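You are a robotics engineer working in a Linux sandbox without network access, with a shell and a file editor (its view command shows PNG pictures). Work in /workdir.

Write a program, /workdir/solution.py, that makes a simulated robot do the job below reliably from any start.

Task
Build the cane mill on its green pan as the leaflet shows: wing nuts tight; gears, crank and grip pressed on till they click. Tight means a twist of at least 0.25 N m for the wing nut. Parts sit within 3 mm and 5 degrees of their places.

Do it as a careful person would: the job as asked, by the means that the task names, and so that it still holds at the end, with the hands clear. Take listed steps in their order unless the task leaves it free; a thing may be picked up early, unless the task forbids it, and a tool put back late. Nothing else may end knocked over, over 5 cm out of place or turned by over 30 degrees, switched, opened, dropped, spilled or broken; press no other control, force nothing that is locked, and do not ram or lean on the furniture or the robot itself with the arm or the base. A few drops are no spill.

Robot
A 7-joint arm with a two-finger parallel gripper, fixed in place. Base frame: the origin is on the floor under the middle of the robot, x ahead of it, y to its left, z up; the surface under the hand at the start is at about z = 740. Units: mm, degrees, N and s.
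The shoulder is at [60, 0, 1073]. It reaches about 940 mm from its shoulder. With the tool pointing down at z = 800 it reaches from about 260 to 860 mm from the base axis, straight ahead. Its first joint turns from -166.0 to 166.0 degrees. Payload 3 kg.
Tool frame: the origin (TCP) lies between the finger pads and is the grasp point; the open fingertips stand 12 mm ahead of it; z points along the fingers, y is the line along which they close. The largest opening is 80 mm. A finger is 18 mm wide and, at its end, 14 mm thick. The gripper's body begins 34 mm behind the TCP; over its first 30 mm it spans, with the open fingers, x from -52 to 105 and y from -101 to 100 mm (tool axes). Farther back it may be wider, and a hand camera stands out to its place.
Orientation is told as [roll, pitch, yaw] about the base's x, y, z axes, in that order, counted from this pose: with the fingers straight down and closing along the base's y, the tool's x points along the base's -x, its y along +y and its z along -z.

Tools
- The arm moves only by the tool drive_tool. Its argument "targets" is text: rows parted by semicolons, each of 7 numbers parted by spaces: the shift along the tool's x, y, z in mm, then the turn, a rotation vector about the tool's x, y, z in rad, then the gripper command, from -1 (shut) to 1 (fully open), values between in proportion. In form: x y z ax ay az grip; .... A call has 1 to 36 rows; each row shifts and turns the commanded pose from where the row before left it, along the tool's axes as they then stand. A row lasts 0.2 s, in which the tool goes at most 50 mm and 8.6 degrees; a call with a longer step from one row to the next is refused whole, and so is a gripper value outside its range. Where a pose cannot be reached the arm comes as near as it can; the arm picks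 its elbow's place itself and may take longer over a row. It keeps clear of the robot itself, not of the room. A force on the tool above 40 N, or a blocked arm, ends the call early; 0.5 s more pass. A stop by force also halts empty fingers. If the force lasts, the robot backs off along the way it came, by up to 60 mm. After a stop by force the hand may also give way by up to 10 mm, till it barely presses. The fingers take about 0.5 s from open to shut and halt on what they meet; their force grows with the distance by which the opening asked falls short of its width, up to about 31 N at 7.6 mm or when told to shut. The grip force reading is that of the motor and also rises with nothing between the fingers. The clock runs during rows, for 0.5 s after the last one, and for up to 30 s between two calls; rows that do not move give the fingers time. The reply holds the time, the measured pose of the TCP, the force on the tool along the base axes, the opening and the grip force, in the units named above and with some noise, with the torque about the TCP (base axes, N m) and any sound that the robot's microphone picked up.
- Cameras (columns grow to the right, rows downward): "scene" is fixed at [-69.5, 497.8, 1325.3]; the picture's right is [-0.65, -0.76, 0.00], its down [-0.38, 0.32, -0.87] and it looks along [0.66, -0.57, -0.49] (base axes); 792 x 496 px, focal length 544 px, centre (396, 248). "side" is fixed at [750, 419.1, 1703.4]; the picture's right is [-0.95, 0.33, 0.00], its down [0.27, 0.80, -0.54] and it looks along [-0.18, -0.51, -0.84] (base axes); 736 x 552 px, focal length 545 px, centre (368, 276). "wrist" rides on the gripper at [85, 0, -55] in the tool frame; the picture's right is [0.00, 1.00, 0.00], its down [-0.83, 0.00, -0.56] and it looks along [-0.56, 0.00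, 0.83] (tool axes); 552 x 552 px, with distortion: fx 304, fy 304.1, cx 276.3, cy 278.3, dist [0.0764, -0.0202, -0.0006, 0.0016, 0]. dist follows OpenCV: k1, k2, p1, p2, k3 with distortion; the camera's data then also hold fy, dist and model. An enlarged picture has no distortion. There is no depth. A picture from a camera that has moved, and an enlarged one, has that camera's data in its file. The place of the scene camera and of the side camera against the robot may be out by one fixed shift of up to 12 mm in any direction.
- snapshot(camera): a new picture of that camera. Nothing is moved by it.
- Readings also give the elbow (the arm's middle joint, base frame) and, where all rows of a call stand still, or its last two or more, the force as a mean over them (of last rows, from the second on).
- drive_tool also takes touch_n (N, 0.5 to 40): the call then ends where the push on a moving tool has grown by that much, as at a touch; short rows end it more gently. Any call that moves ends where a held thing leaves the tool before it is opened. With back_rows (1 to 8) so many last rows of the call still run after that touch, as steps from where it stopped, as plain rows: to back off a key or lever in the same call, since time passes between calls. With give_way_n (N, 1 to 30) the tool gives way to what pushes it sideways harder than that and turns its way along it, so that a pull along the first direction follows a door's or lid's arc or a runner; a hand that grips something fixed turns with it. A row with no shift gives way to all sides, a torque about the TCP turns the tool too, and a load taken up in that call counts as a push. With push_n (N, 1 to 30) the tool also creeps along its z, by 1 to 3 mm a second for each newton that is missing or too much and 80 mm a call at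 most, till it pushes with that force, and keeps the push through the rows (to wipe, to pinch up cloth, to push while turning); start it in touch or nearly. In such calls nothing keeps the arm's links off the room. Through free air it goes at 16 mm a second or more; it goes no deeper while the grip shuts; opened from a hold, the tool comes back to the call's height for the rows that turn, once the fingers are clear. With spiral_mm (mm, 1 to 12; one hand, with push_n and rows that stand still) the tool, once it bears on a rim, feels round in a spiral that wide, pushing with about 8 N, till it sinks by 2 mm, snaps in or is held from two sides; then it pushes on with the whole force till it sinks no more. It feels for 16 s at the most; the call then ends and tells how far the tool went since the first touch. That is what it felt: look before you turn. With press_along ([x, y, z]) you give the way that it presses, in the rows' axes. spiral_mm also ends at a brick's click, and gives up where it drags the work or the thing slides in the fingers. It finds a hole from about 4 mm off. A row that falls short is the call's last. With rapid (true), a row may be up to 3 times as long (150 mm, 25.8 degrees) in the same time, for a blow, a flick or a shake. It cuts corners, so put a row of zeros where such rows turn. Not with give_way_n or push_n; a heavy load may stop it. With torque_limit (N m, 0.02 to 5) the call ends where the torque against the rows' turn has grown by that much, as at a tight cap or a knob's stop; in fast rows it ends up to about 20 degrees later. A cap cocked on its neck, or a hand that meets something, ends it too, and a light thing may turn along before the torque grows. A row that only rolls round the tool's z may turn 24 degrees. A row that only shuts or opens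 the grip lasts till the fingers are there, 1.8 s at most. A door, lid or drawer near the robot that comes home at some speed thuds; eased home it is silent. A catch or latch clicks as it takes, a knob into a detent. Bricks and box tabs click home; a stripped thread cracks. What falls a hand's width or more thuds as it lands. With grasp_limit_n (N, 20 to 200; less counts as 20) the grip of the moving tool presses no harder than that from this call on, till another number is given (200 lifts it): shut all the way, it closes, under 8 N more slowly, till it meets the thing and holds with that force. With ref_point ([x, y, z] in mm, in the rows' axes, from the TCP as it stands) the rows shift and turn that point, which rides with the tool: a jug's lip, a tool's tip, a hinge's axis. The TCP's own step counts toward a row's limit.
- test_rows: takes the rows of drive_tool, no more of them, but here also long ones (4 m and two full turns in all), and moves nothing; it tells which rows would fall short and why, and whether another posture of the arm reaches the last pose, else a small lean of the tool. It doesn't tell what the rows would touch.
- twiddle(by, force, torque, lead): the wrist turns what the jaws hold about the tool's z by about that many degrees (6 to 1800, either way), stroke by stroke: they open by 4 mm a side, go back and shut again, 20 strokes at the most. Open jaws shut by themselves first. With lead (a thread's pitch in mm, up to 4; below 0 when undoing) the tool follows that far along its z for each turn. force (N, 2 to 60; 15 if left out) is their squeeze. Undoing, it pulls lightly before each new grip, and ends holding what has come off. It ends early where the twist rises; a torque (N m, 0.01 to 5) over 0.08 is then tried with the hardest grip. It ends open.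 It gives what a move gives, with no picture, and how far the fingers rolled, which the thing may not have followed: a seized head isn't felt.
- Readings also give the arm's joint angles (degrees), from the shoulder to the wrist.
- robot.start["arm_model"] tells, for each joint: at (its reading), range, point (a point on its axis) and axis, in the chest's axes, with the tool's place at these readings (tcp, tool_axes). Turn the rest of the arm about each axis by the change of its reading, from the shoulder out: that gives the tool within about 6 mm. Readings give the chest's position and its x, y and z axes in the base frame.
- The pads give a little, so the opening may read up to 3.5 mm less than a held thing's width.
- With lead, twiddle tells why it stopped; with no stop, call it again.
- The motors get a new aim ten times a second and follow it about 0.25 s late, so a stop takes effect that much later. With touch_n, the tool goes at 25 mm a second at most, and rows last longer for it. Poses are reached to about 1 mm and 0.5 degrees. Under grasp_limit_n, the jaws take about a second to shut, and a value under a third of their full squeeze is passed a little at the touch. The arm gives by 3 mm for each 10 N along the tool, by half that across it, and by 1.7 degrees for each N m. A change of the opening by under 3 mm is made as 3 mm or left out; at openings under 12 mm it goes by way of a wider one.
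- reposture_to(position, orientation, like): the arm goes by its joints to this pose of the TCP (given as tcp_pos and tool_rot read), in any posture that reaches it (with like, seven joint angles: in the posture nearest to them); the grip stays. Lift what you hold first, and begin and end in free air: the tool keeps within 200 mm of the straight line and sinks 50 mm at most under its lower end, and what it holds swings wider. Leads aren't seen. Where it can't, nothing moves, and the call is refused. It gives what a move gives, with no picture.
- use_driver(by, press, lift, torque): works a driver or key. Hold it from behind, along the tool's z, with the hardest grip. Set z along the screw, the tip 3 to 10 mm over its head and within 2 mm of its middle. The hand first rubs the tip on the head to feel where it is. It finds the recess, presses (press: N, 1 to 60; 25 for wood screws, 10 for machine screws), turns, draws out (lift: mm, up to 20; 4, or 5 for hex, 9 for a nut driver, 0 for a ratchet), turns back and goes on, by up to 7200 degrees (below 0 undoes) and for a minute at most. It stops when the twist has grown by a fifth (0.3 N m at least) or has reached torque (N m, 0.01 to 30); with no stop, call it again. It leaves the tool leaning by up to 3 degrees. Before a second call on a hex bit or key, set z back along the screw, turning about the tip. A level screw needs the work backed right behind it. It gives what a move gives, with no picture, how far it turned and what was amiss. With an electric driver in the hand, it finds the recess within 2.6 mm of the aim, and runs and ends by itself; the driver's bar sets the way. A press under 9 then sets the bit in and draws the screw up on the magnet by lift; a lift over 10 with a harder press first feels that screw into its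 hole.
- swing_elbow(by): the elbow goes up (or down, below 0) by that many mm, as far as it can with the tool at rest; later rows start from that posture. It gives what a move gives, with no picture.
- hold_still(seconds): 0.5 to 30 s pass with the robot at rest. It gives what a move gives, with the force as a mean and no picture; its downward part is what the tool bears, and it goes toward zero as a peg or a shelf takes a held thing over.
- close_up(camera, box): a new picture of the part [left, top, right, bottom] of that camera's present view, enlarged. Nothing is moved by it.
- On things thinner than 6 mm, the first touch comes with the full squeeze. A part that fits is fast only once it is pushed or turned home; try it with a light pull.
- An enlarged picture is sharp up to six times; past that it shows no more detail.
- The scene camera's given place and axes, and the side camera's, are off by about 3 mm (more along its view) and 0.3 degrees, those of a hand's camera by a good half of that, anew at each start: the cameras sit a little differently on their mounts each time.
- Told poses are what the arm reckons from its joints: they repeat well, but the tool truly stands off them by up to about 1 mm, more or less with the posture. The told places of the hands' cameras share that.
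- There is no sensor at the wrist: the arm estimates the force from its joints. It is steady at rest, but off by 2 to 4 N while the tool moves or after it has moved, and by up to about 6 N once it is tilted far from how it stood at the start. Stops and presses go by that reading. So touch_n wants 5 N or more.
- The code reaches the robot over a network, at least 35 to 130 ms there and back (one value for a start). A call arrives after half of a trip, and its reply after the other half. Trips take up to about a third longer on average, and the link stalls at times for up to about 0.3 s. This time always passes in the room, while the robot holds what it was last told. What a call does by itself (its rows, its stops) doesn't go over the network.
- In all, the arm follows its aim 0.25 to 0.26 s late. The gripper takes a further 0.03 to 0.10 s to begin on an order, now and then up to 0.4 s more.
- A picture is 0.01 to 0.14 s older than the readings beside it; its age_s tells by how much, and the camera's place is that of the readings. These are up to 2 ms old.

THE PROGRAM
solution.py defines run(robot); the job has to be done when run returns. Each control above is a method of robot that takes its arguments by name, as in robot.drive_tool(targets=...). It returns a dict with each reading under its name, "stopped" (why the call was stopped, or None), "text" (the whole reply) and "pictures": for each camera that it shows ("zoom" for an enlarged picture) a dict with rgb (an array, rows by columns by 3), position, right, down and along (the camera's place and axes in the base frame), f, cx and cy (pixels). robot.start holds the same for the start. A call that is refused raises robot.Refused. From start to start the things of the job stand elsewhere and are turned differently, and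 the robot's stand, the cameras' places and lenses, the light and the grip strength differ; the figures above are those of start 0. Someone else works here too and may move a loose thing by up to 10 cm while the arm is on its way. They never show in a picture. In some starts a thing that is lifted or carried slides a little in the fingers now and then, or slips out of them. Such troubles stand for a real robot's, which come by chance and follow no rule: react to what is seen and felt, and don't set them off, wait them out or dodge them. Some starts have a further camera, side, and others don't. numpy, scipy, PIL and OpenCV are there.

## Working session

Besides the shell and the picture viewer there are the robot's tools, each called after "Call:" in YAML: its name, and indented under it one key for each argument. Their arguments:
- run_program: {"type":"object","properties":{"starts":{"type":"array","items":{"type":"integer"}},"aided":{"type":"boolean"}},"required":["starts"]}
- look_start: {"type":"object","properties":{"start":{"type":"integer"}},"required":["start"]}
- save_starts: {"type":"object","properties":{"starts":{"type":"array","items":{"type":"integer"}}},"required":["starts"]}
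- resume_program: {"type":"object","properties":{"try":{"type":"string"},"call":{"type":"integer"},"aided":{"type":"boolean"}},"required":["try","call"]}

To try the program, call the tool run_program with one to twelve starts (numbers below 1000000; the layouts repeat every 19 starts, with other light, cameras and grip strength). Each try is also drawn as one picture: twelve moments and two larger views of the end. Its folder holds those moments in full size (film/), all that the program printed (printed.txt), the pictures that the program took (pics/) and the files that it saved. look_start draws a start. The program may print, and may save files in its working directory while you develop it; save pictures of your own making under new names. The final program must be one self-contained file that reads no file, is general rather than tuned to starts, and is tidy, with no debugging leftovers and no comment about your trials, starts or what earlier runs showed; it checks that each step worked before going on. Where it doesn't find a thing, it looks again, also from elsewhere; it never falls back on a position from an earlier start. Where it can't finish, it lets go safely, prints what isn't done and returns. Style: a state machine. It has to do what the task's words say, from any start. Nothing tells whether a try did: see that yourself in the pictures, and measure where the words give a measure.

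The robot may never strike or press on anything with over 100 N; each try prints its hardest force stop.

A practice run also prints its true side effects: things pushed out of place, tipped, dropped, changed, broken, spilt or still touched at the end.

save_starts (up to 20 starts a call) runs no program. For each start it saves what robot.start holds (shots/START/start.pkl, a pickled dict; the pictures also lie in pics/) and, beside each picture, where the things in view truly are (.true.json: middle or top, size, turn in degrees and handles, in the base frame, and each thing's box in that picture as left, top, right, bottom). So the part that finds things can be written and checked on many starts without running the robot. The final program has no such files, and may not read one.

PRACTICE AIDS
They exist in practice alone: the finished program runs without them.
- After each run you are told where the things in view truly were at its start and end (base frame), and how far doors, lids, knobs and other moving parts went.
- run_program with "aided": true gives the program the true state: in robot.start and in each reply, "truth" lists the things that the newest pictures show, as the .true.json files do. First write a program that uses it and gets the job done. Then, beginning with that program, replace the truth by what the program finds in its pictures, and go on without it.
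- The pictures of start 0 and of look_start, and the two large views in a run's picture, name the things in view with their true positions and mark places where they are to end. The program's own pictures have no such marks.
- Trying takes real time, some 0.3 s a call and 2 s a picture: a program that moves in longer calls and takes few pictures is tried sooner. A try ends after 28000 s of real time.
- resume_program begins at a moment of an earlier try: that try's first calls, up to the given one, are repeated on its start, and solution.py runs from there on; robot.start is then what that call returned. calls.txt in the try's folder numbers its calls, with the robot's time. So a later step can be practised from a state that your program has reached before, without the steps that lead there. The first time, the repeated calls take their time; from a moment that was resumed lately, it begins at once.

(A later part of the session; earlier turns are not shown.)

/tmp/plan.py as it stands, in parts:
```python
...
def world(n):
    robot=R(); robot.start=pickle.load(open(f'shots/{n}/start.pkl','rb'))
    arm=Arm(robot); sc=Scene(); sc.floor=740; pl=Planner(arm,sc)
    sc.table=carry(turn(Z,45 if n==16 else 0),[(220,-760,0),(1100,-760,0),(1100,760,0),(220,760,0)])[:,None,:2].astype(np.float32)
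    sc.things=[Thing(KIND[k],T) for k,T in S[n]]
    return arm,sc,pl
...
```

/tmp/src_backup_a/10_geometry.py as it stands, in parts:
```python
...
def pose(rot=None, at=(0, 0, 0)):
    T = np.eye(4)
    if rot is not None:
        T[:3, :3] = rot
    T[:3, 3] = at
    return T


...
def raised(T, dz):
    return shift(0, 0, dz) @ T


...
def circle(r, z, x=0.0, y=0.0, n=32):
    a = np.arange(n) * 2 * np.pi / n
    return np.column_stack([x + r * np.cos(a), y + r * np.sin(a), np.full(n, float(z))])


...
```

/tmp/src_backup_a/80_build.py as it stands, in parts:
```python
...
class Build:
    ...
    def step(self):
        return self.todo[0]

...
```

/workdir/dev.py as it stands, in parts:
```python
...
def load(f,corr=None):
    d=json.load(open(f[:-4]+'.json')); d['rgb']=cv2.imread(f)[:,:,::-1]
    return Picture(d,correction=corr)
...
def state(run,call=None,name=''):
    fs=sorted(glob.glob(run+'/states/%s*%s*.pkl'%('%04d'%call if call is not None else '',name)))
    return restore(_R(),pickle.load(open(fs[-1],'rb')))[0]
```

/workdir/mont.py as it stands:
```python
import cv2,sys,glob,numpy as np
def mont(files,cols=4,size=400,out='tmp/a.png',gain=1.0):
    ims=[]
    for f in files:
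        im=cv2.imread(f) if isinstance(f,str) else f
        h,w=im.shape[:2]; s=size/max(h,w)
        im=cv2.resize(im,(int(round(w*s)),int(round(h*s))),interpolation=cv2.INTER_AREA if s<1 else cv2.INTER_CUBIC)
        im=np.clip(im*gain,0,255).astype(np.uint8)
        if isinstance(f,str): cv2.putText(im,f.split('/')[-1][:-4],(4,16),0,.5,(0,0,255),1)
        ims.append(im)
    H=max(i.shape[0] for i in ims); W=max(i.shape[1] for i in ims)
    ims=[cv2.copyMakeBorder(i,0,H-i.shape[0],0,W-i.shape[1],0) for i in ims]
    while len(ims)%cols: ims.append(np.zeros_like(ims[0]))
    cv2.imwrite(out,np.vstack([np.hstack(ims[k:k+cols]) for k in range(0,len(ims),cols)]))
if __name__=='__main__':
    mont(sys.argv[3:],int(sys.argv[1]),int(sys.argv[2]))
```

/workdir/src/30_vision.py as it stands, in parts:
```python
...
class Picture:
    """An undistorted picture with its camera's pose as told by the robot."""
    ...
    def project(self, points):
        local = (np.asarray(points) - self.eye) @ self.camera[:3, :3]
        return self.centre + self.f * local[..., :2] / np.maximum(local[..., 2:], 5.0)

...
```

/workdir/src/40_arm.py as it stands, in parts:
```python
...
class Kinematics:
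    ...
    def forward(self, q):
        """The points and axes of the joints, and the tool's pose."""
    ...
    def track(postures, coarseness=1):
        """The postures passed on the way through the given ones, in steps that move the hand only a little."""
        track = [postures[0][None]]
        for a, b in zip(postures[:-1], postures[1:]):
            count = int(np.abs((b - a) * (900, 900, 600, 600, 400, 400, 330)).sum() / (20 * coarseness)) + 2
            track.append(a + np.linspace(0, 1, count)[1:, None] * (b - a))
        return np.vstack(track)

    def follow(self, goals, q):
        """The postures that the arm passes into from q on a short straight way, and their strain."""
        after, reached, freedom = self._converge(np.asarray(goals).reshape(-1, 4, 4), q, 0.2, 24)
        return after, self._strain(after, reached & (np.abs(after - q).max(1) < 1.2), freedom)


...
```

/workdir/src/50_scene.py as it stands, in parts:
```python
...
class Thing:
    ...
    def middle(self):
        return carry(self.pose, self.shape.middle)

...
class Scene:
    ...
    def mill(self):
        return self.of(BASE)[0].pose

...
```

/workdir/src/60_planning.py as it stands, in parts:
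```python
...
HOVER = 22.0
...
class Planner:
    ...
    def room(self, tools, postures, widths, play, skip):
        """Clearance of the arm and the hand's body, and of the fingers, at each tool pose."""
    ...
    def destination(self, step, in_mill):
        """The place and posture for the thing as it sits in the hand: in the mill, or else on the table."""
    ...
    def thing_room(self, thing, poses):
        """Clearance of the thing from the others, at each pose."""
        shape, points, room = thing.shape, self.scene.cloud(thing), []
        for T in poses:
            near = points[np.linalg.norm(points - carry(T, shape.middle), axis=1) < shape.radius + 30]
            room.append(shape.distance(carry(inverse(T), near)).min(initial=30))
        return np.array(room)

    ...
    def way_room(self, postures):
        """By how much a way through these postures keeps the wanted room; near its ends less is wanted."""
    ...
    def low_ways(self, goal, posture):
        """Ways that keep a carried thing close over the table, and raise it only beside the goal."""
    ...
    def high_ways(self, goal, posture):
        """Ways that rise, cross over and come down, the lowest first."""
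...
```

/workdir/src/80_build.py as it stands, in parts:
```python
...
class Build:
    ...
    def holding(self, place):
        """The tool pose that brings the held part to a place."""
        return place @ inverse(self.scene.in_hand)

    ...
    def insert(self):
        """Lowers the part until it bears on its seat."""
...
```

```bash
cd /workdir && cat dev.py | head -80; ls runs/022_start14/states | grep carry | tr '\n' ' '; cat /tmp/plan.py | head -70
```

```text
"""dev helpers: load src modules into one namespace, draw overlays"""
import glob,json,pickle,sys,time
exec(compile(''.join(open(f).read() for f in sorted(glob.glob('/workdir/src/*.py'))+['/workdir/exp/devlog.py']),'solution_src','exec'))
from mont import mont
np.set_printoptions(precision=2,suppress=True,linewidth=180)
def load(f,corr=None):
    d=json.load(open(f[:-4]+'.json')); d['rgb']=cv2.imread(f)[:,:,::-1]
    return Picture(d,correction=corr)
def overlay(p,items,hiders=(),im=None,s=1):
    if im is None: im=cv2.resize(p.rgb[:,:,::-1].copy(),None,fx=s,fy=s,interpolation=cv2.INTER_CUBIC)
    for shape,T in items:
        t=Trace(p,shape,T,1.5,hiders,most=2000)
        if not len(t.index): continue
        e,w=t.misfit(T,0.8)
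        for q,ww in zip(t.pixels,w):
            q=(q+.5)*s-.5
            cv2.circle(im,(int(q[0]*8),int(q[1]*8)),8,(0,255,0) if ww>.4 else (255,0,255),-1,cv2.LINE_AA,3)
    return im
def paramfit(build,params,free,obs,iters=(3,2,1.5,1,1),fixcam=False,corr=np.eye(4),slack=None):
    """obs: list of [pictures, T]; fits shape params, poses and camera correction"""
    params=dict(params); obs=[list(o) for o in obs]; n=len(free); N=n+6+6*len(obs)
    T0=[o[1] for o in obs]
    for reach in iters:
        shape=build(**params); ds=[]
        for k in free:
            s2=build(**{**params,k:params[k]+1e-3})
            ds.append((s2.points-shape.points)/1e-3 if s2.points.shape==shape.points.shape else 0*shape.points)
            if s2.points.shape!=shape.points.shape: print('topology',k)
        H=np.eye(N)*1e-2; g=np.zeros(N)
        for i,(pics,T) in enumerate(obs):
            o=n+6+6*i
            if slack is not None:
                w=1/(np.array(slack)*np.repeat([1,np.pi/180],3))**2; H[o:o+6,o:o+6]+=np.diag(w)
                g[o:o+6]+=w*np.r_[T[:3,3]-T0[i][:3,3],unscrew(T@inverse(T0[i]))[3:]]
            for p in pics:
                p.camera=p.told@corr
                t=Trace(p,shape,T,reach,most=1500)
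                if not len(t.index): continue
                e,w=t.misfit(T,reach*.4); push=t.gradient(T); W=carry(T,t.points)
                J=np.zeros((len(e),N))
                for j,d in enumerate(ds): J[:,j]=np.sum(push*(d[t.index]@T[:3,:3].T),1)
                if not fixcam: J[:,n:n+3]=-push@p.camera[:3,:3]; J[:,n+3:n+6]=-np.cross(W-p.eye,push)@p.camera[:3,:3]
                J[:,o:o+3]=push; J[:,o+3:o+6]=np.cross(W-T[:3,3],push)
                H+=J.T@(J*w[:,None]); g+=J.T@(e*w)
        x=-np.linalg.solve(H,g)
        for j,k in enumerate(free): params[k]+=x[j]
        corr=corr@screw(x[n:n+6])
        for i,ob in enumerate(obs): ob[1]=about(ob[1][:3,3],screw(x[n+6+6*i:n+12+6*i]))@ob[1]
    for pics,T in obs:
        for p in pics: p.camera=p.told@corr
    return params,obs,corr
def log(*a): print(*[round(float(x),2) if isinstance(x,(float,np.floating)) else x for x in a])
def rundir(n,s): return glob.glob(f'/workdir/runs/{n:03d}_*{s}')[0] if isinstance(s,str) else f'/workdir/runs/{n:03d}_start{s}'
def pic(run,call,corr=None):
    calls=[int(l.split()[1]) for l in open(run+'/replies.txt') if l.startswith('==') and 'close_up' in l]
    files=sorted(glob.glob(run+'/pics/*_zoom.png'),key=lambda f:int(f.split('/')[-1].split('_')[0]))
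    calls=calls[-len(files):]
    return load(files[calls.index(call)],corr)
KIND={k.name:k for k in KINDS}

class _R:
    start=None; Refused=Exception
def state(run,call=None,name=''):
    fs=sorted(glob.glob(run+'/states/%s*%s*.pkl'%('%04d'%call if call is not None else '',name)))
    return restore(_R(),pickle.load(open(fs[-1],'rb')))[0]
0103_carry.pkl 0142_carry.pkl 0172_carry.pkl 0197_carry.pkl 0216_carry.pkl 0239_carry.pkl 0266_carry.pkl 0291_carry.pkl 0329_carry.pkl 0353_carry.pkl 0461_carry.pkl 0570_carry.pkl 0602_carry.pkl 0635_carry.pkl 0662_carry.pkl 0681_carry.pkl 0709_carry.pkl 0730_carry.pkl import sys; sys.path.insert(0,'/tmp'); from c import *
class R: pass
S=pickle.load(open('/workdir/tmp/scenes.pkl','rb')); KIND['leaflet']=LEAFLET
def world(n):
    robot=R(); robot.start=pickle.load(open(f'shots/{n}/start.pkl','rb'))
    arm=Arm(robot); sc=Scene(); sc.floor=740; pl=Planner(arm,sc)
    sc.table=carry(turn(Z,45 if n==16 else 0),[(220,-760,0),(1100,-760,0),(1100,760,0),(220,760,0)])[:,None,:2].astype(np.float32)
    sc.things=[Thing(KIND[k],T) for k,T in S[n]]
    return arm,sc,pl
def do(arm,sc,pl,step,errand=None):
    s=''
    for k in range(7):
        if errand: op=[(pl.detour(errand,step,[]),False,errand)]
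        else: op=[(*pl.transfer(th,step,[]),th) for th in sc.loose(step.kind)]
        op=[o for o in op if o[0]]
        if not op:
            if not sc.loose(step.kind): return s+'NOMOVE0'
            th=errand or sc.loose(step.kind)[0]; t0=time.time(); m=pl.rescue(th,[]); inm=False
            if not m: return s+'NOMOVE1'
            tool=th.pose@m.grasp
            s+='HAUL(tilt %d, closing z %.2f, slew %d, at %s, span %d, by %s %.0fs)'%(tilts(tool[None])[0],tool[2,1],gap(np.eye(4),m.slew)[1],m.grasp[:3,3].round(),m.span,None if m.drag is None else m.drag[:3,3].round(),time.time()-t0)
            if m.drag is not None:
                th.pose=m.drag@raised(th.kind.settled(th.pose@m.slew),sc.floor); s+='>'
                if errand: return s
                continue
        else: m,inm,th=min(op,key=lambda o:o[0].cost)
        sc.held,sc.in_hand,arm.opening=th,inverse(m.grasp)@m.slew,m.width
        d=pl.destination(step,inm)
        if d is None: sc.held=None; return s+'NODEST'
        place,q=d
        s+='%.1f(%d,%d,w%d)'%(m.cost,*tilts(np.array([th.pose@m.grasp,place@inverse(sc.in_hand)])).round(),m.width)
        sc.held=None
        if inm: th.pose=place; th.fitted=True; return s
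        step.detours+=1
        th.pose=raised(step.kind.settled(place),sc.floor); s+='>'
        if errand: return s
    return s+'LOOP'
def whole(arm,sc,pl,everything=False):
    t=time.time(); out=[]; steps=leaflet_steps()
    for th,step in pl.shut_in(steps).items(): out.append('EARLY '+step.kind.name+' '+do(arm,sc,pl,step,th))
    out.append('%.0fs'%(time.time()-t))
    for step in steps:
        r=do(arm,sc,pl,step)
        if everything or 'NO' in r or 'HAUL' in r or 'LOOP' in r or '>' in r or float(r.split('(')[0])>4: out.append(step.kind.name+' '+r)
    return '; '.join(out)+' %.0fs'%(time.time()-t)
if __name__=='__main__':
  for n in map(int,sys.argv[1:]): print(n,whole(*world(n)),flush=True)
```

```bash
cd /workdir && cat /tmp/c.py; cat > /tmp/r1.py <<'E'
import sys; sys.path.insert(0,'/tmp'); from c import *
def show(run,call):
    b=state(run,call,'carry'); pl=b.planner; step=b.step
    place,posture=pl.destination(step,b.in_mill)
    above=raised(place,HOVER)
    if b.in_mill: above=pose(at=b.scene.mill[:3,0]*step.aside+step.entry*Z)@above
    goal=b.holding(above); q=pl.kinematics.follow(goal,posture[None])[0][0]
    print('here',b.arm.tool[:3,3],np.degrees(b.arm.posture).round(),'goal',goal[:3,3],np.degrees(q).round(), 'mill',b.scene.mill[:3,3])
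    for name,ways in (('low',pl.low_ways(goal,q)),('high',pl.high_ways(goal,q))):
        for stops in ways:
            tr=pl.kinematics.track([b.arm.posture]+[q for _,q in stops],1.6); T=pl.kinematics.forward(tr)[2]
            print(name,round(pl.way_room([b.arm.posture]+[q for _,q in stops]),1),[s[0][:3,3].round().tolist() for s in stops],'zmax',T[:,2,3].max().round(), 'zmin',T[:,2,3].min().round())
    return b
if __name__=='__main__':
    for c in sys.argv[2:]: show(sys.argv[1],int(c))
E
python3 /tmp/r1.py runs/022_start14 709 172; sed -n '/^== 710/,/^== 712/p' runs/022_start14/replies.txt | cut -c1-250
```

```text
import sys; sys.path.insert(0,'/workdir')
from dev import *
NAMES={'side roller':SIDE_ROLLER,'drive roller':DRIVE_ROLLER,'spacer sleeve':SLEEVE,'mill bridge':BRIDGE,'juice strainer':STRAINER,'wing nut':NUT,'brass gear':BRASS_GEAR,'steel gear':STEEL_GEAR,'mill crank':CRANK,'crank grip':GRIP,'peg board':BOARD,'roller rack':RACK}
def data(n): return pickle.load(open(f'runs/00{8 if n<10 else 9}_start{n}/out.pkl','rb'))
STARTS=[n for n in range(19) if n!=5]
def truthfit(t,p):
    k=NAMES[t['name']]; c=t['centre']; lying=t['tilt']>45
    rests=[k.rests[0]] if not lying else (k.rests[1:3] if k is CRANK else [k.rests[1]])
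    yaws=[t['yaw']] if not lying else [t['yaw']+a for a in (0,90,180,270)]
    if not lying and k.fold==11: yaws=[t['yaw']+a for a in (0,8,16,24)]
    z=748 if k is SLEEVE else 740
    if lying and k is not CRANK: yaws=range(0,360,20)
    return max((fit(k.shape,shift(c[0],c[1],z)@turn(Z,y)@R,[p],ON_TABLE,(5,3,1.5)) for R in rests for y in yaws),key=lambda a:a[1])
def chroma(rgb):
    f=cv2.GaussianBlur(rgb.astype(np.float32),(0,0),1.2)+4
    l=np.log(f); return np.dstack([l[...,0]-l[...,1],l[...,2]-l[...,1],l[...,1]])
if __name__=='__main__':
  res={}; S={}
  for n in STARTS:
    truth,out=data(n)
    w=[o for o in out if o[0]=='wide'][2]; c=chroma(w[1]['rgb']); tint=np.median(c[70:230,100:450].reshape(-1,3),0)
    line=[]
    for tag,z,tool,t in out:
        if tag!='zoom': continue
        p=Picture(z); T,sc=truthfit(t,p); k=NAMES[t['name']]; res[n,t['name'],tuple(t['centre'])]=(T,sc)
        line.append('%s %.2f'%(k.name[:8],sc))
        if sc<.55: continue
        c=chroma(p.rgb)-tint
        m=cv2.erode(p.silhouette(k.shape,T,k.colour),np.ones((7,7),np.uint8))>0
        S.setdefault(k.name,[]).append(c[m][::37])
        m2=cv2.dilate(p.silhouette(k.shape,T),np.ones((61,61),np.uint8))-cv2.dilate(p.silhouette(k.shape,T),np.ones((11,11),np.uint8))>0
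        S.setdefault('table',[]).append(c[m2][::301])
    print(n,tint,min(line,key=lambda s:s[-4:]),np.round(np.mean([float(s[-4:]) for s in line]),2))
  pickle.dump((res,S),open('tmp/col.pkl','wb'))
  ims=[]
  for name,v in S.items():
    v=np.vstack(v); H,_,_=np.histogram2d(v[:,1],v[:,0],bins=(150,150),range=((-2,1),(-1.5,1.5)))
    im=cv2.applyColorMap((255*(H/H.max())**.35).astype(np.uint8),cv2.COLORMAP_INFERNO); im=cv2.resize(im,(450,450),interpolation=cv2.INTER_NEAREST)
    for g in np.arange(-2,1.6,.5):
        cv2.line(im,(int((g+1.5)*150),0),(int((g+1.5)*150),450),(90,90,90) if g else (0,200,0),1); cv2.line(im,(0,int((g+2)*150)),(450,int((g+2)*150)),(90,90,90) if g else (0,200,0),1)
    cv2.putText(im,name,(5,20),0,.7,(255,255,255),2); ims.append(im)
    print(name,np.percentile(v,[10,50,90],axis=0).T.round(2).tolist())
  mont(ims,5,380)
here [367.  360.1 791.8] [ 63.  27.  -3. 130. -54.  51. -30.] goal [ 630.62 -213.37 1042.24] [ -34.   27.    3.   89.   35.   92. -129.] mill [631.31 -99.39 741.05]
low -29.8 [[367.0, 360.0, 822.0], [480.0, -159.0, 822.0], [480.0, -159.0, 1042.0], [631.0, -213.0, 1042.0]] zmax 1049.0 zmin 791.0
low -22.0 [[367.0, 360.0, 822.0], [433.0, -142.0, 822.0], [433.0, -142.0, 1042.0], [631.0, -213.0, 1042.0]] zmax 1054.0 zmin 791.0
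low -23.1 [[367.0, 360.0, 822.0], [421.0, -213.0, 822.0], [421.0, -213.0, 1042.0], [631.0, -213.0, 1042.0]] zmax 1048.0 zmin 791.0
low -22.0 [[367.0, 360.0, 862.0], [470.0, -78.0, 862.0], [470.0, -78.0, 1042.0], [631.0, -213.0, 1042.0]] zmax 1056.0 zmin 791.0
low -42.4 [[367.0, 360.0, 862.0], [480.0, -268.0, 862.0], [480.0, -268.0, 1042.0], [631.0, -213.0, 1042.0]] zmax 1043.0 zmin 791.0
low -22.0 [[367.0, 360.0, 862.0], [421.0, -213.0, 862.0], [421.0, -213.0, 1042.0], [631.0, -213.0, 1042.0]] zmax 1048.0 zmin 791.0
high -34.1 [[631.0, -213.0, 1042.0]] zmax 1042.0 zmin 791.0
high -34.6 [[367.0, 360.0, 842.0], [631.0, -213.0, 1042.0]] zmax 1042.0 zmin 791.0
high -2.2 [[367.0, 360.0, 1042.0], [631.0, -213.0, 1042.0]] zmax 1042.0 zmin 791.0
high 7.3 [[367.0, 360.0, 1092.0], [631.0, -213.0, 1092.0], [631.0, -213.0, 1042.0]] zmax 1092.0 zmin 791.0
high 7.3 [[367.0, 360.0, 1092.0], [631.0, -213.0, 1092.0], [631.0, -213.0, 1042.0]] zmax 1092.0 zmin 791.0
high 7.3 [[367.0, 360.0, 1152.0], [631.0, -213.0, 1152.0], [631.0, -213.0, 1042.0]] zmax 1152.0 zmin 791.0
high 7.3 [[281.0, 276.0, 1152.0], [517.0, -175.0, 1152.0], [631.0, -213.0, 1042.0]] zmax 1152.0 zmin 791.0
high 7.3 [[367.0, 360.0, 1232.0], [631.0, -213.0, 1232.0], [631.0, -213.0, 1042.0]] zmax 1232.0 zmin 791.0
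high 7.3 [[281.0, 276.0, 1302.0], [517.0, -175.0, 1302.0], [631.0, -213.0, 1042.0]] zmax 1302.0 zmin 791.0
here [499.4 134.2 804.7] [  16.   17.    3.  145. -140.   32.  -17.] goal [ 632.54 -101.83  959.4 ] [ -21.   34.    2.   87.   25.   95. -147.] mill [631.31 -99.39 741.05]
high -48.3 [[633.0, -102.0, 959.0]] zmax 959.0 zmin 804.0
high -47.6 [[499.0, 134.0, 855.0], [633.0, -102.0, 959.0]] zmax 959.0 zmin 804.0
high -44.6 [[499.0, 134.0, 959.0], [633.0, -102.0, 959.0]] zmax 992.0 zmin 804.0
high -27.1 [[499.0, 134.0, 1009.0], [633.0, -102.0, 1009.0], [633.0, -102.0, 959.0]] zmax 1039.0 zmin 804.0
high -27.1 [[499.0, 134.0, 1009.0], [633.0, -102.0, 1009.0], [633.0, -102.0, 959.0]] zmax 1039.0 zmin 804.0
high -28.9 [[633.0, -102.0, 1069.0], [633.0, -102.0, 959.0]] zmax 1069.0 zmin 804.0
high -44.6 [[514.0, -83.0, 1069.0], [633.0, -102.0, 959.0]] zmax 1069.0 zmin 804.0
high -28.2 [[633.0, -102.0, 1149.0], [633.0, -102.0, 959.0]] zmax 1149.0 zmin 804.0
high -31.7 [[514.0, -83.0, 1219.0], [633.0, -102.0, 959.0]] zmax 1219.0 zmin 804.0
== 710 reposture_to {'position': [367.0, 360.1, 1092.2404598241064], 'orientation': [0.09999999999999377, 42.200000000000024, 135.7], 'like': [65.43466186795008, -6.407391146585843, -0.9844300042997441, 126.04841433389663, -40.32730387007938, 79.8275
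 clock: 990.8
tcp_pos: [368.0, 359.4, 1092.8]
tool_rot: [0.3, 42.2, 136.0]
contact_force: [0.9, 0.7, -1.4]
ft_torque: [0.03, -0.01, -0.33]
grip_width: 27.7
grip_force: 43.6
joint angles: [62.0, -6.5, 2.2, 126.1, -40.1, 79.6, -57.2]
elbow: [79.0, 42.1, 1395.8]
chest position: [-0.0, 0.0, 1073.1]
chest axes: [[1.0, 0.0, 0.0], [0.0, 1.0, 0.0], [0.0, 0.0, 1.0]]
== 711 reposture_to {'position': [630.6209765573002, -213.3655212696833, 1092.2404598241064], 'orientation': [0.718454882690416, -44.410105900131164, 89.98468298352716], 'like': [-34.634315374698815, 24.670642459345938, 2.6355130060983654, 84.6050947
 clock: 992.4
tcp_pos: [440.3, 295.5, 1080.4]
tool_rot: [0.5, 32.3, 123.3]
contact_force: [5.2, -4.7, -0.4]
ft_torque: [0.21, 0.16, -0.22]
grip_width: 0.0
grip_force: 29.6
joint angles: [54.6, -6.5, -5.2, 126.0, -32.8, 73.9, -60.5]
elbow: [93.0, 32.9, 1396.0]
chest position: [1.3, -1.5, 1073.0]
chest axes: [[1.0, -0.0006, -0.0012], [0.0006, 1.0, 0.0012], [0.0012, -0.0012, 1.0]]
heard: thud
stopped: the held thing left the tool; the commanded pose is now the measured one
== 712 drive_tool {} 10 
```

```bash
cd /workdir && cat > /tmp/r2.py <<'E'
import sys; sys.path.insert(0,'/tmp'); from c import *
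def detail(run,call,name,k):
    b=state(run,call,'carry'); pl=b.planner; step=b.step; sc=b.scene
    place,posture=pl.destination(step,b.in_mill)
    above=raised(place,HOVER)
    if b.in_mill: above=pose(at=b.scene.mill[:3,0]*step.aside+step.entry*Z)@above
    goal=b.holding(above); q=pl.kinematics.follow(goal,posture[None])[0][0]
    stops=list(getattr(pl,name+'_ways')(goal,q))[k]
    print([np.degrees(q).round().tolist() for _,q in stops])
    tr=pl.kinematics.track([b.arm.posture]+[q for _,q in stops],1.6); T=pl.kinematics.forward(tr)[2]
    body,fing=pl.room(T,tr,np.full(len(T),b.arm.opening),0,None); th=pl.thing_room(sc.held,T@sc.in_hand)
    for i in range(0,len(T),max(1,len(T)//25)): print(T[i,:3,3].round(),np.degrees(tr[i]).round(),round(body[i]),round(fing[i]),round(th[i]))
    print([(t.kind.name,t.middle.round().tolist()) for t in sc.things])
detail(sys.argv[1],int(sys.argv[2]),sys.argv[3],int(sys.argv[4]))
E
python3 /tmp/r2.py runs/022_start14 172 high 3; python3 /tmp/r2.py runs/022_start14 709 low 3 | head -28
```

```text
[[11.0, -17.0, 2.0, 154.0, -94.0, 14.0, -71.0], [-21.0, 31.0, 2.0, 84.0, 25.0, 101.0, -145.0], [-21.0, 34.0, 2.0, 87.0, 25.0, 95.0, -147.0]]
[498. 134. 804.] [  16.   17.    3.  145. -140.   32.  -17.] 30 30 30
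[501. 131. 830.] [  15.   13.    3.  146. -134.   29.  -24.] 30 30 30
[502. 129. 855.] [  15.    9.    3.  147. -128.   27.  -31.] 30 30 30
[503. 128. 880.] [  14.    4.    3.  149. -123.   25.  -38.] 30 30 30
[503. 128. 906.] [  13.   -0.    3.  150. -117.   23.  -45.] 30 30 30
[502. 129. 932.] [  13.   -5.    3.  151. -111.   20.  -51.] 30 30 30
[501. 131. 959.] [  12.   -9.    2.  152. -105.   18.  -58.] 30 30 30
[501. 133. 986.] [ 11. -13.   2. 153. -99.  16. -65.] 30 30 30
[ 505.  130. 1011.] [ 10. -16.   2. 153. -93.  15. -72.] 30 30 30
[ 535.  107. 1021.] [  9. -14.   2. 150. -87.  19. -75.] 30 30 30
[ 560.   80. 1029.] [  7. -12.   2. 147. -81.  23. -79.] 30 30 30
[ 581.   53. 1034.] [  6.  -9.   2. 143. -75.  28. -83.] 30 30 30
[ 597.   25. 1038.] [  4.  -7.   2. 140. -70.  32. -86.] 30 30 30
[ 609.   -2. 1039.] [  2.  -5.   2. 136. -64.  36. -90.] 30 30 30
[ 618.  -28. 1038.] [  1.  -2.   2. 133. -58.  41. -94.] 30 30 30
[ 622.  -51. 1035.] [ -1.   0.   2. 129. -52.  45. -97.] 30 30 30
[ 624.  -72. 1031.] [  -2.    3.    2.  126.  -46.   49. -101.] 30 30 30
[ 624.  -90. 1026.] [  -4.    5.    2.  122.  -40.   53. -105.] 30 30 30
[ 622. -104. 1019.] [  -5.    7.    2.  119.  -34.   58. -108.] 30 30 30
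[ 619. -114. 1013.] [  -7.   10.    2.  115.  -28.   62. -112.] 30 30 19
[ 616. -121. 1006.] [  -9.   12.    2.  112.  -22.   66. -116.] 30 30 3
[ 614. -125. 1000.] [ -10.   15.    2.  109.  -16.   71. -119.] 30 30 -5
[ 612. -126.  996.] [ -12.   17.    2.  105.  -10.   75. -123.] 30 30 -4
[ 612. -124.  992.] [ -13.   19.    2.  102.   -4.   79. -127.] 30 30 0
[ 613. -121.  991.] [ -15.   22.    2.   98.    1.   83. -130.] 30 30 15
[ 616. -116.  992.] [ -17.   24.    2.   95.    7.   88. -134.] 30 30 30
[ 620. -111.  995.] [ -18.   27.    2.   91.   13.   92. -138.] 30 30 30
[ 626. -106. 1001.] [ -20.   29.    2.   88.   19.   96. -141.] 30 30 30
[ 633. -102. 1009.] [ -21.   31.    2.   84.   25.  101. -145.] 30 30 30
[('base', [609.0, -99.0, 829.0]), ('leaflet', [943.0, -87.0, 872.0]), ('sleeve', [554.0, 324.0, 797.0]), ('crank', [460.0, -103.0, 754.0]), ('roller rack', [692.0, 211.0, 751.0]), ('peg board', [544.0, 285.0, 755.0]), ('wing nut', [485.0, 17.0, 752.0]), ('brass gear', [395.0, -361.0, 755.0]), ('steel gear', [565.0, -504.0, 754.0]), ('sleeve', [540.0, 245.0, 789.0]), ('side roller', [848.0, 217.0, 811.0]), ('grip', [387.0, 348.0, 755.0]), ('steel gear', [780.0, -136.0, 754.0]), ('drive roller', [558.0, 127.0, 802.0]), ('wing nut', [472.0, 126.0, 752.0]), ('side roller', [717.0, 429.0, 768.0]), ('bridge', [703.0, -519.0, 751.0]), ('strainer', [559.0, -99.0, 787.0])]
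[[64.0, 17.0, -2.0, 133.0, -50.0, 57.0, -36.0], [-28.0, 13.0, 3.0, 139.0, 46.0, 60.0, -150.0], [-29.0, -8.0, 2.0, 135.0, 39.0, 81.0, -134.0], [-34.0, 27.0, 3.0, 89.0, 35.0, 92.0, -129.0]]
[367. 360. 791.] [ 63.  27.  -3. 130. -54.  51. -30.] 30 30 30
[368. 361. 834.] [ 64.  21.  -3. 131. -51.  54. -34.] 30 30 30
[374. 348. 860.] [ 62.  17.  -2. 133. -48.  57. -39.] 30 30 30
[392. 312. 855.] [ 56.  17.  -2. 133. -42.  57. -46.] 30 30 30
[406. 277. 851.] [ 50.  16.  -2. 134. -35.  57. -53.] 30 30 30
[416. 244. 847.] [ 44.  16.  -1. 134. -29.  57. -61.] 30 30 30
[424. 213. 844.] [ 38.  16.  -1. 134. -23.  58. -68.] 30 30 30
[429. 184. 842.] [ 32.  16.  -0. 135. -17.  58. -75.] 30 30 30
[433. 157. 840.] [ 26.  15.  -0. 135. -11.  58. -83.] 30 30 30
[437. 131. 840.] [ 20.  15.   0. 136.  -5.  58. -90.] 30 30 30
[440. 107. 840.] [ 14.  15.   1. 136.   1.  59. -97.] 30 30 30
[444.  83. 840.] [   9.   15.    1.  136.    8.   59. -105.] 30 30 30
[448.  60. 842.] [   3.   14.    1.  137.   14.   59. -112.] 4 30 30
[452.  36. 844.] [  -3.   14.    2.  137.   20.   59. -119.] 4 30 30
[457.  12. 847.] [  -9.   14.    2.  138.   26.   60. -126.] 0 30 30
[462. -14. 851.] [ -15.   13.    2.  138.   32.   60. -134.] 3 30 30
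[466. -43. 856.] [ -21.   13.    3.  138.   38.   60. -141.] 16 30 30
[469. -73. 861.] [ -27.   13.    3.  139.   45.   60. -148.] 24 30 30
[477. -80. 903.] [ -28.    8.    3.  138.   44.   65. -146.] 25 30 30
[480. -81. 953.] [ -29.    2.    3.  137.   42.   71. -142.] 30 30 30
[ 477.  -80. 1002.] [ -29.   -3.    2.  136.   40.   76. -137.] 30 30 30
[ 475.  -82. 1044.] [ -29.   -7.    2.  134.   39.   81. -134.] 30 30 30
[ 504. -102. 1050.] [ -30.   -2.    2.  127.   38.   83. -133.] 30 30 30
[ 532. -122. 1054.] [ -31.    3.    2.  120.   38.   85. -132.] 30 30 30
[ 558. -143. 1056.] [ -32.    9.    2.  113.   37.   86. -132.] 30 30 30
[ 582. -164. 1054.] [ -32.   14.    2.  105.   36.   88. -131.] 30 30 30
[ 605. -185. 1051.] [ -33.   19.    2.   98.   36.   90. -130.] 30 30 30
```

```bash
cd /workdir && cat > /tmp/b.py <<'E'
import sys; sys.path.insert(0,'/tmp'); from plan import *
B=np.array([(0,-15,58),(0,45,55),(0,95,56),(65,85,54),(130,60,58),(190,25,64),(260,0,66),(330,0,66)])
ims=[]
for n in (0,1,2,3,4,6,7):
  st=pickle.load(open(f'shots/{n}/start.pkl','rb'))
  if 'side' not in st['pictures']: continue
  arm,sc,pl=world(n)
  j,a,T=arm.kinematics.forward(arm.posture[None])
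  for cam in ('side','scene'):
    p=Picture(st['pictures'][cam]); im=cv2.resize(p.rgb[:,:,::-1].copy(),None,fx=2,fy=2,interpolation=cv2.INTER_CUBIC)
    C=[(j[0,5]-b*a[0,4]+s*a[0,5],r) for b,s,r in B]+[(T[0,:3,3]-d*T[0,:3,2],60) for d in (170,235)]
    for c,r in C:
        q=p.project(c)*2; cv2.circle(im,(int(q[0]),int(q[1])),int(2*r*p.f/((c-p.eye)@p.camera[:3,2])),(0,0,255),1,cv2.LINE_AA)
    q=(p.project(j[0,5])*2).astype(int); x0=max(q[0]-350,0); y0=max(q[1]-350,0)
    ims.append(im[y0:y0+700,x0:x0+700])
  if len(ims)>=4: break
mont(ims,2,520)
E
python3 /tmp/b.py; cat mont.py
```

```text
import cv2,sys,glob,numpy as np
def mont(files,cols=4,size=400,out='tmp/a.png',gain=1.0):
    ims=[]
    for f in files:
        im=cv2.imread(f) if isinstance(f,str) else f
        h,w=im.shape[:2]; s=size/max(h,w)
        im=cv2.resize(im,(int(round(w*s)),int(round(h*s))),interpolation=cv2.INTER_AREA if s<1 else cv2.INTER_CUBIC)
        im=np.clip(im*gain,0,255).astype(np.uint8)
        if isinstance(f,str): cv2.putText(im,f.split('/')[-1][:-4],(4,16),0,.5,(0,0,255),1)
        ims.append(im)
    H=max(i.shape[0] for i in ims); W=max(i.shape[1] for i in ims)
    ims=[cv2.copyMakeBorder(i,0,H-i.shape[0],0,W-i.shape[1],0) for i in ims]
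    while len(ims)%cols: ims.append(np.zeros_like(ims[0]))
    cv2.imwrite(out,np.vstack([np.hstack(ims[k:k+cols]) for k in range(0,len(ims),cols)]))
if __name__=='__main__':
    mont(sys.argv[3:],int(sys.argv[1]),int(sys.argv[2]))
```

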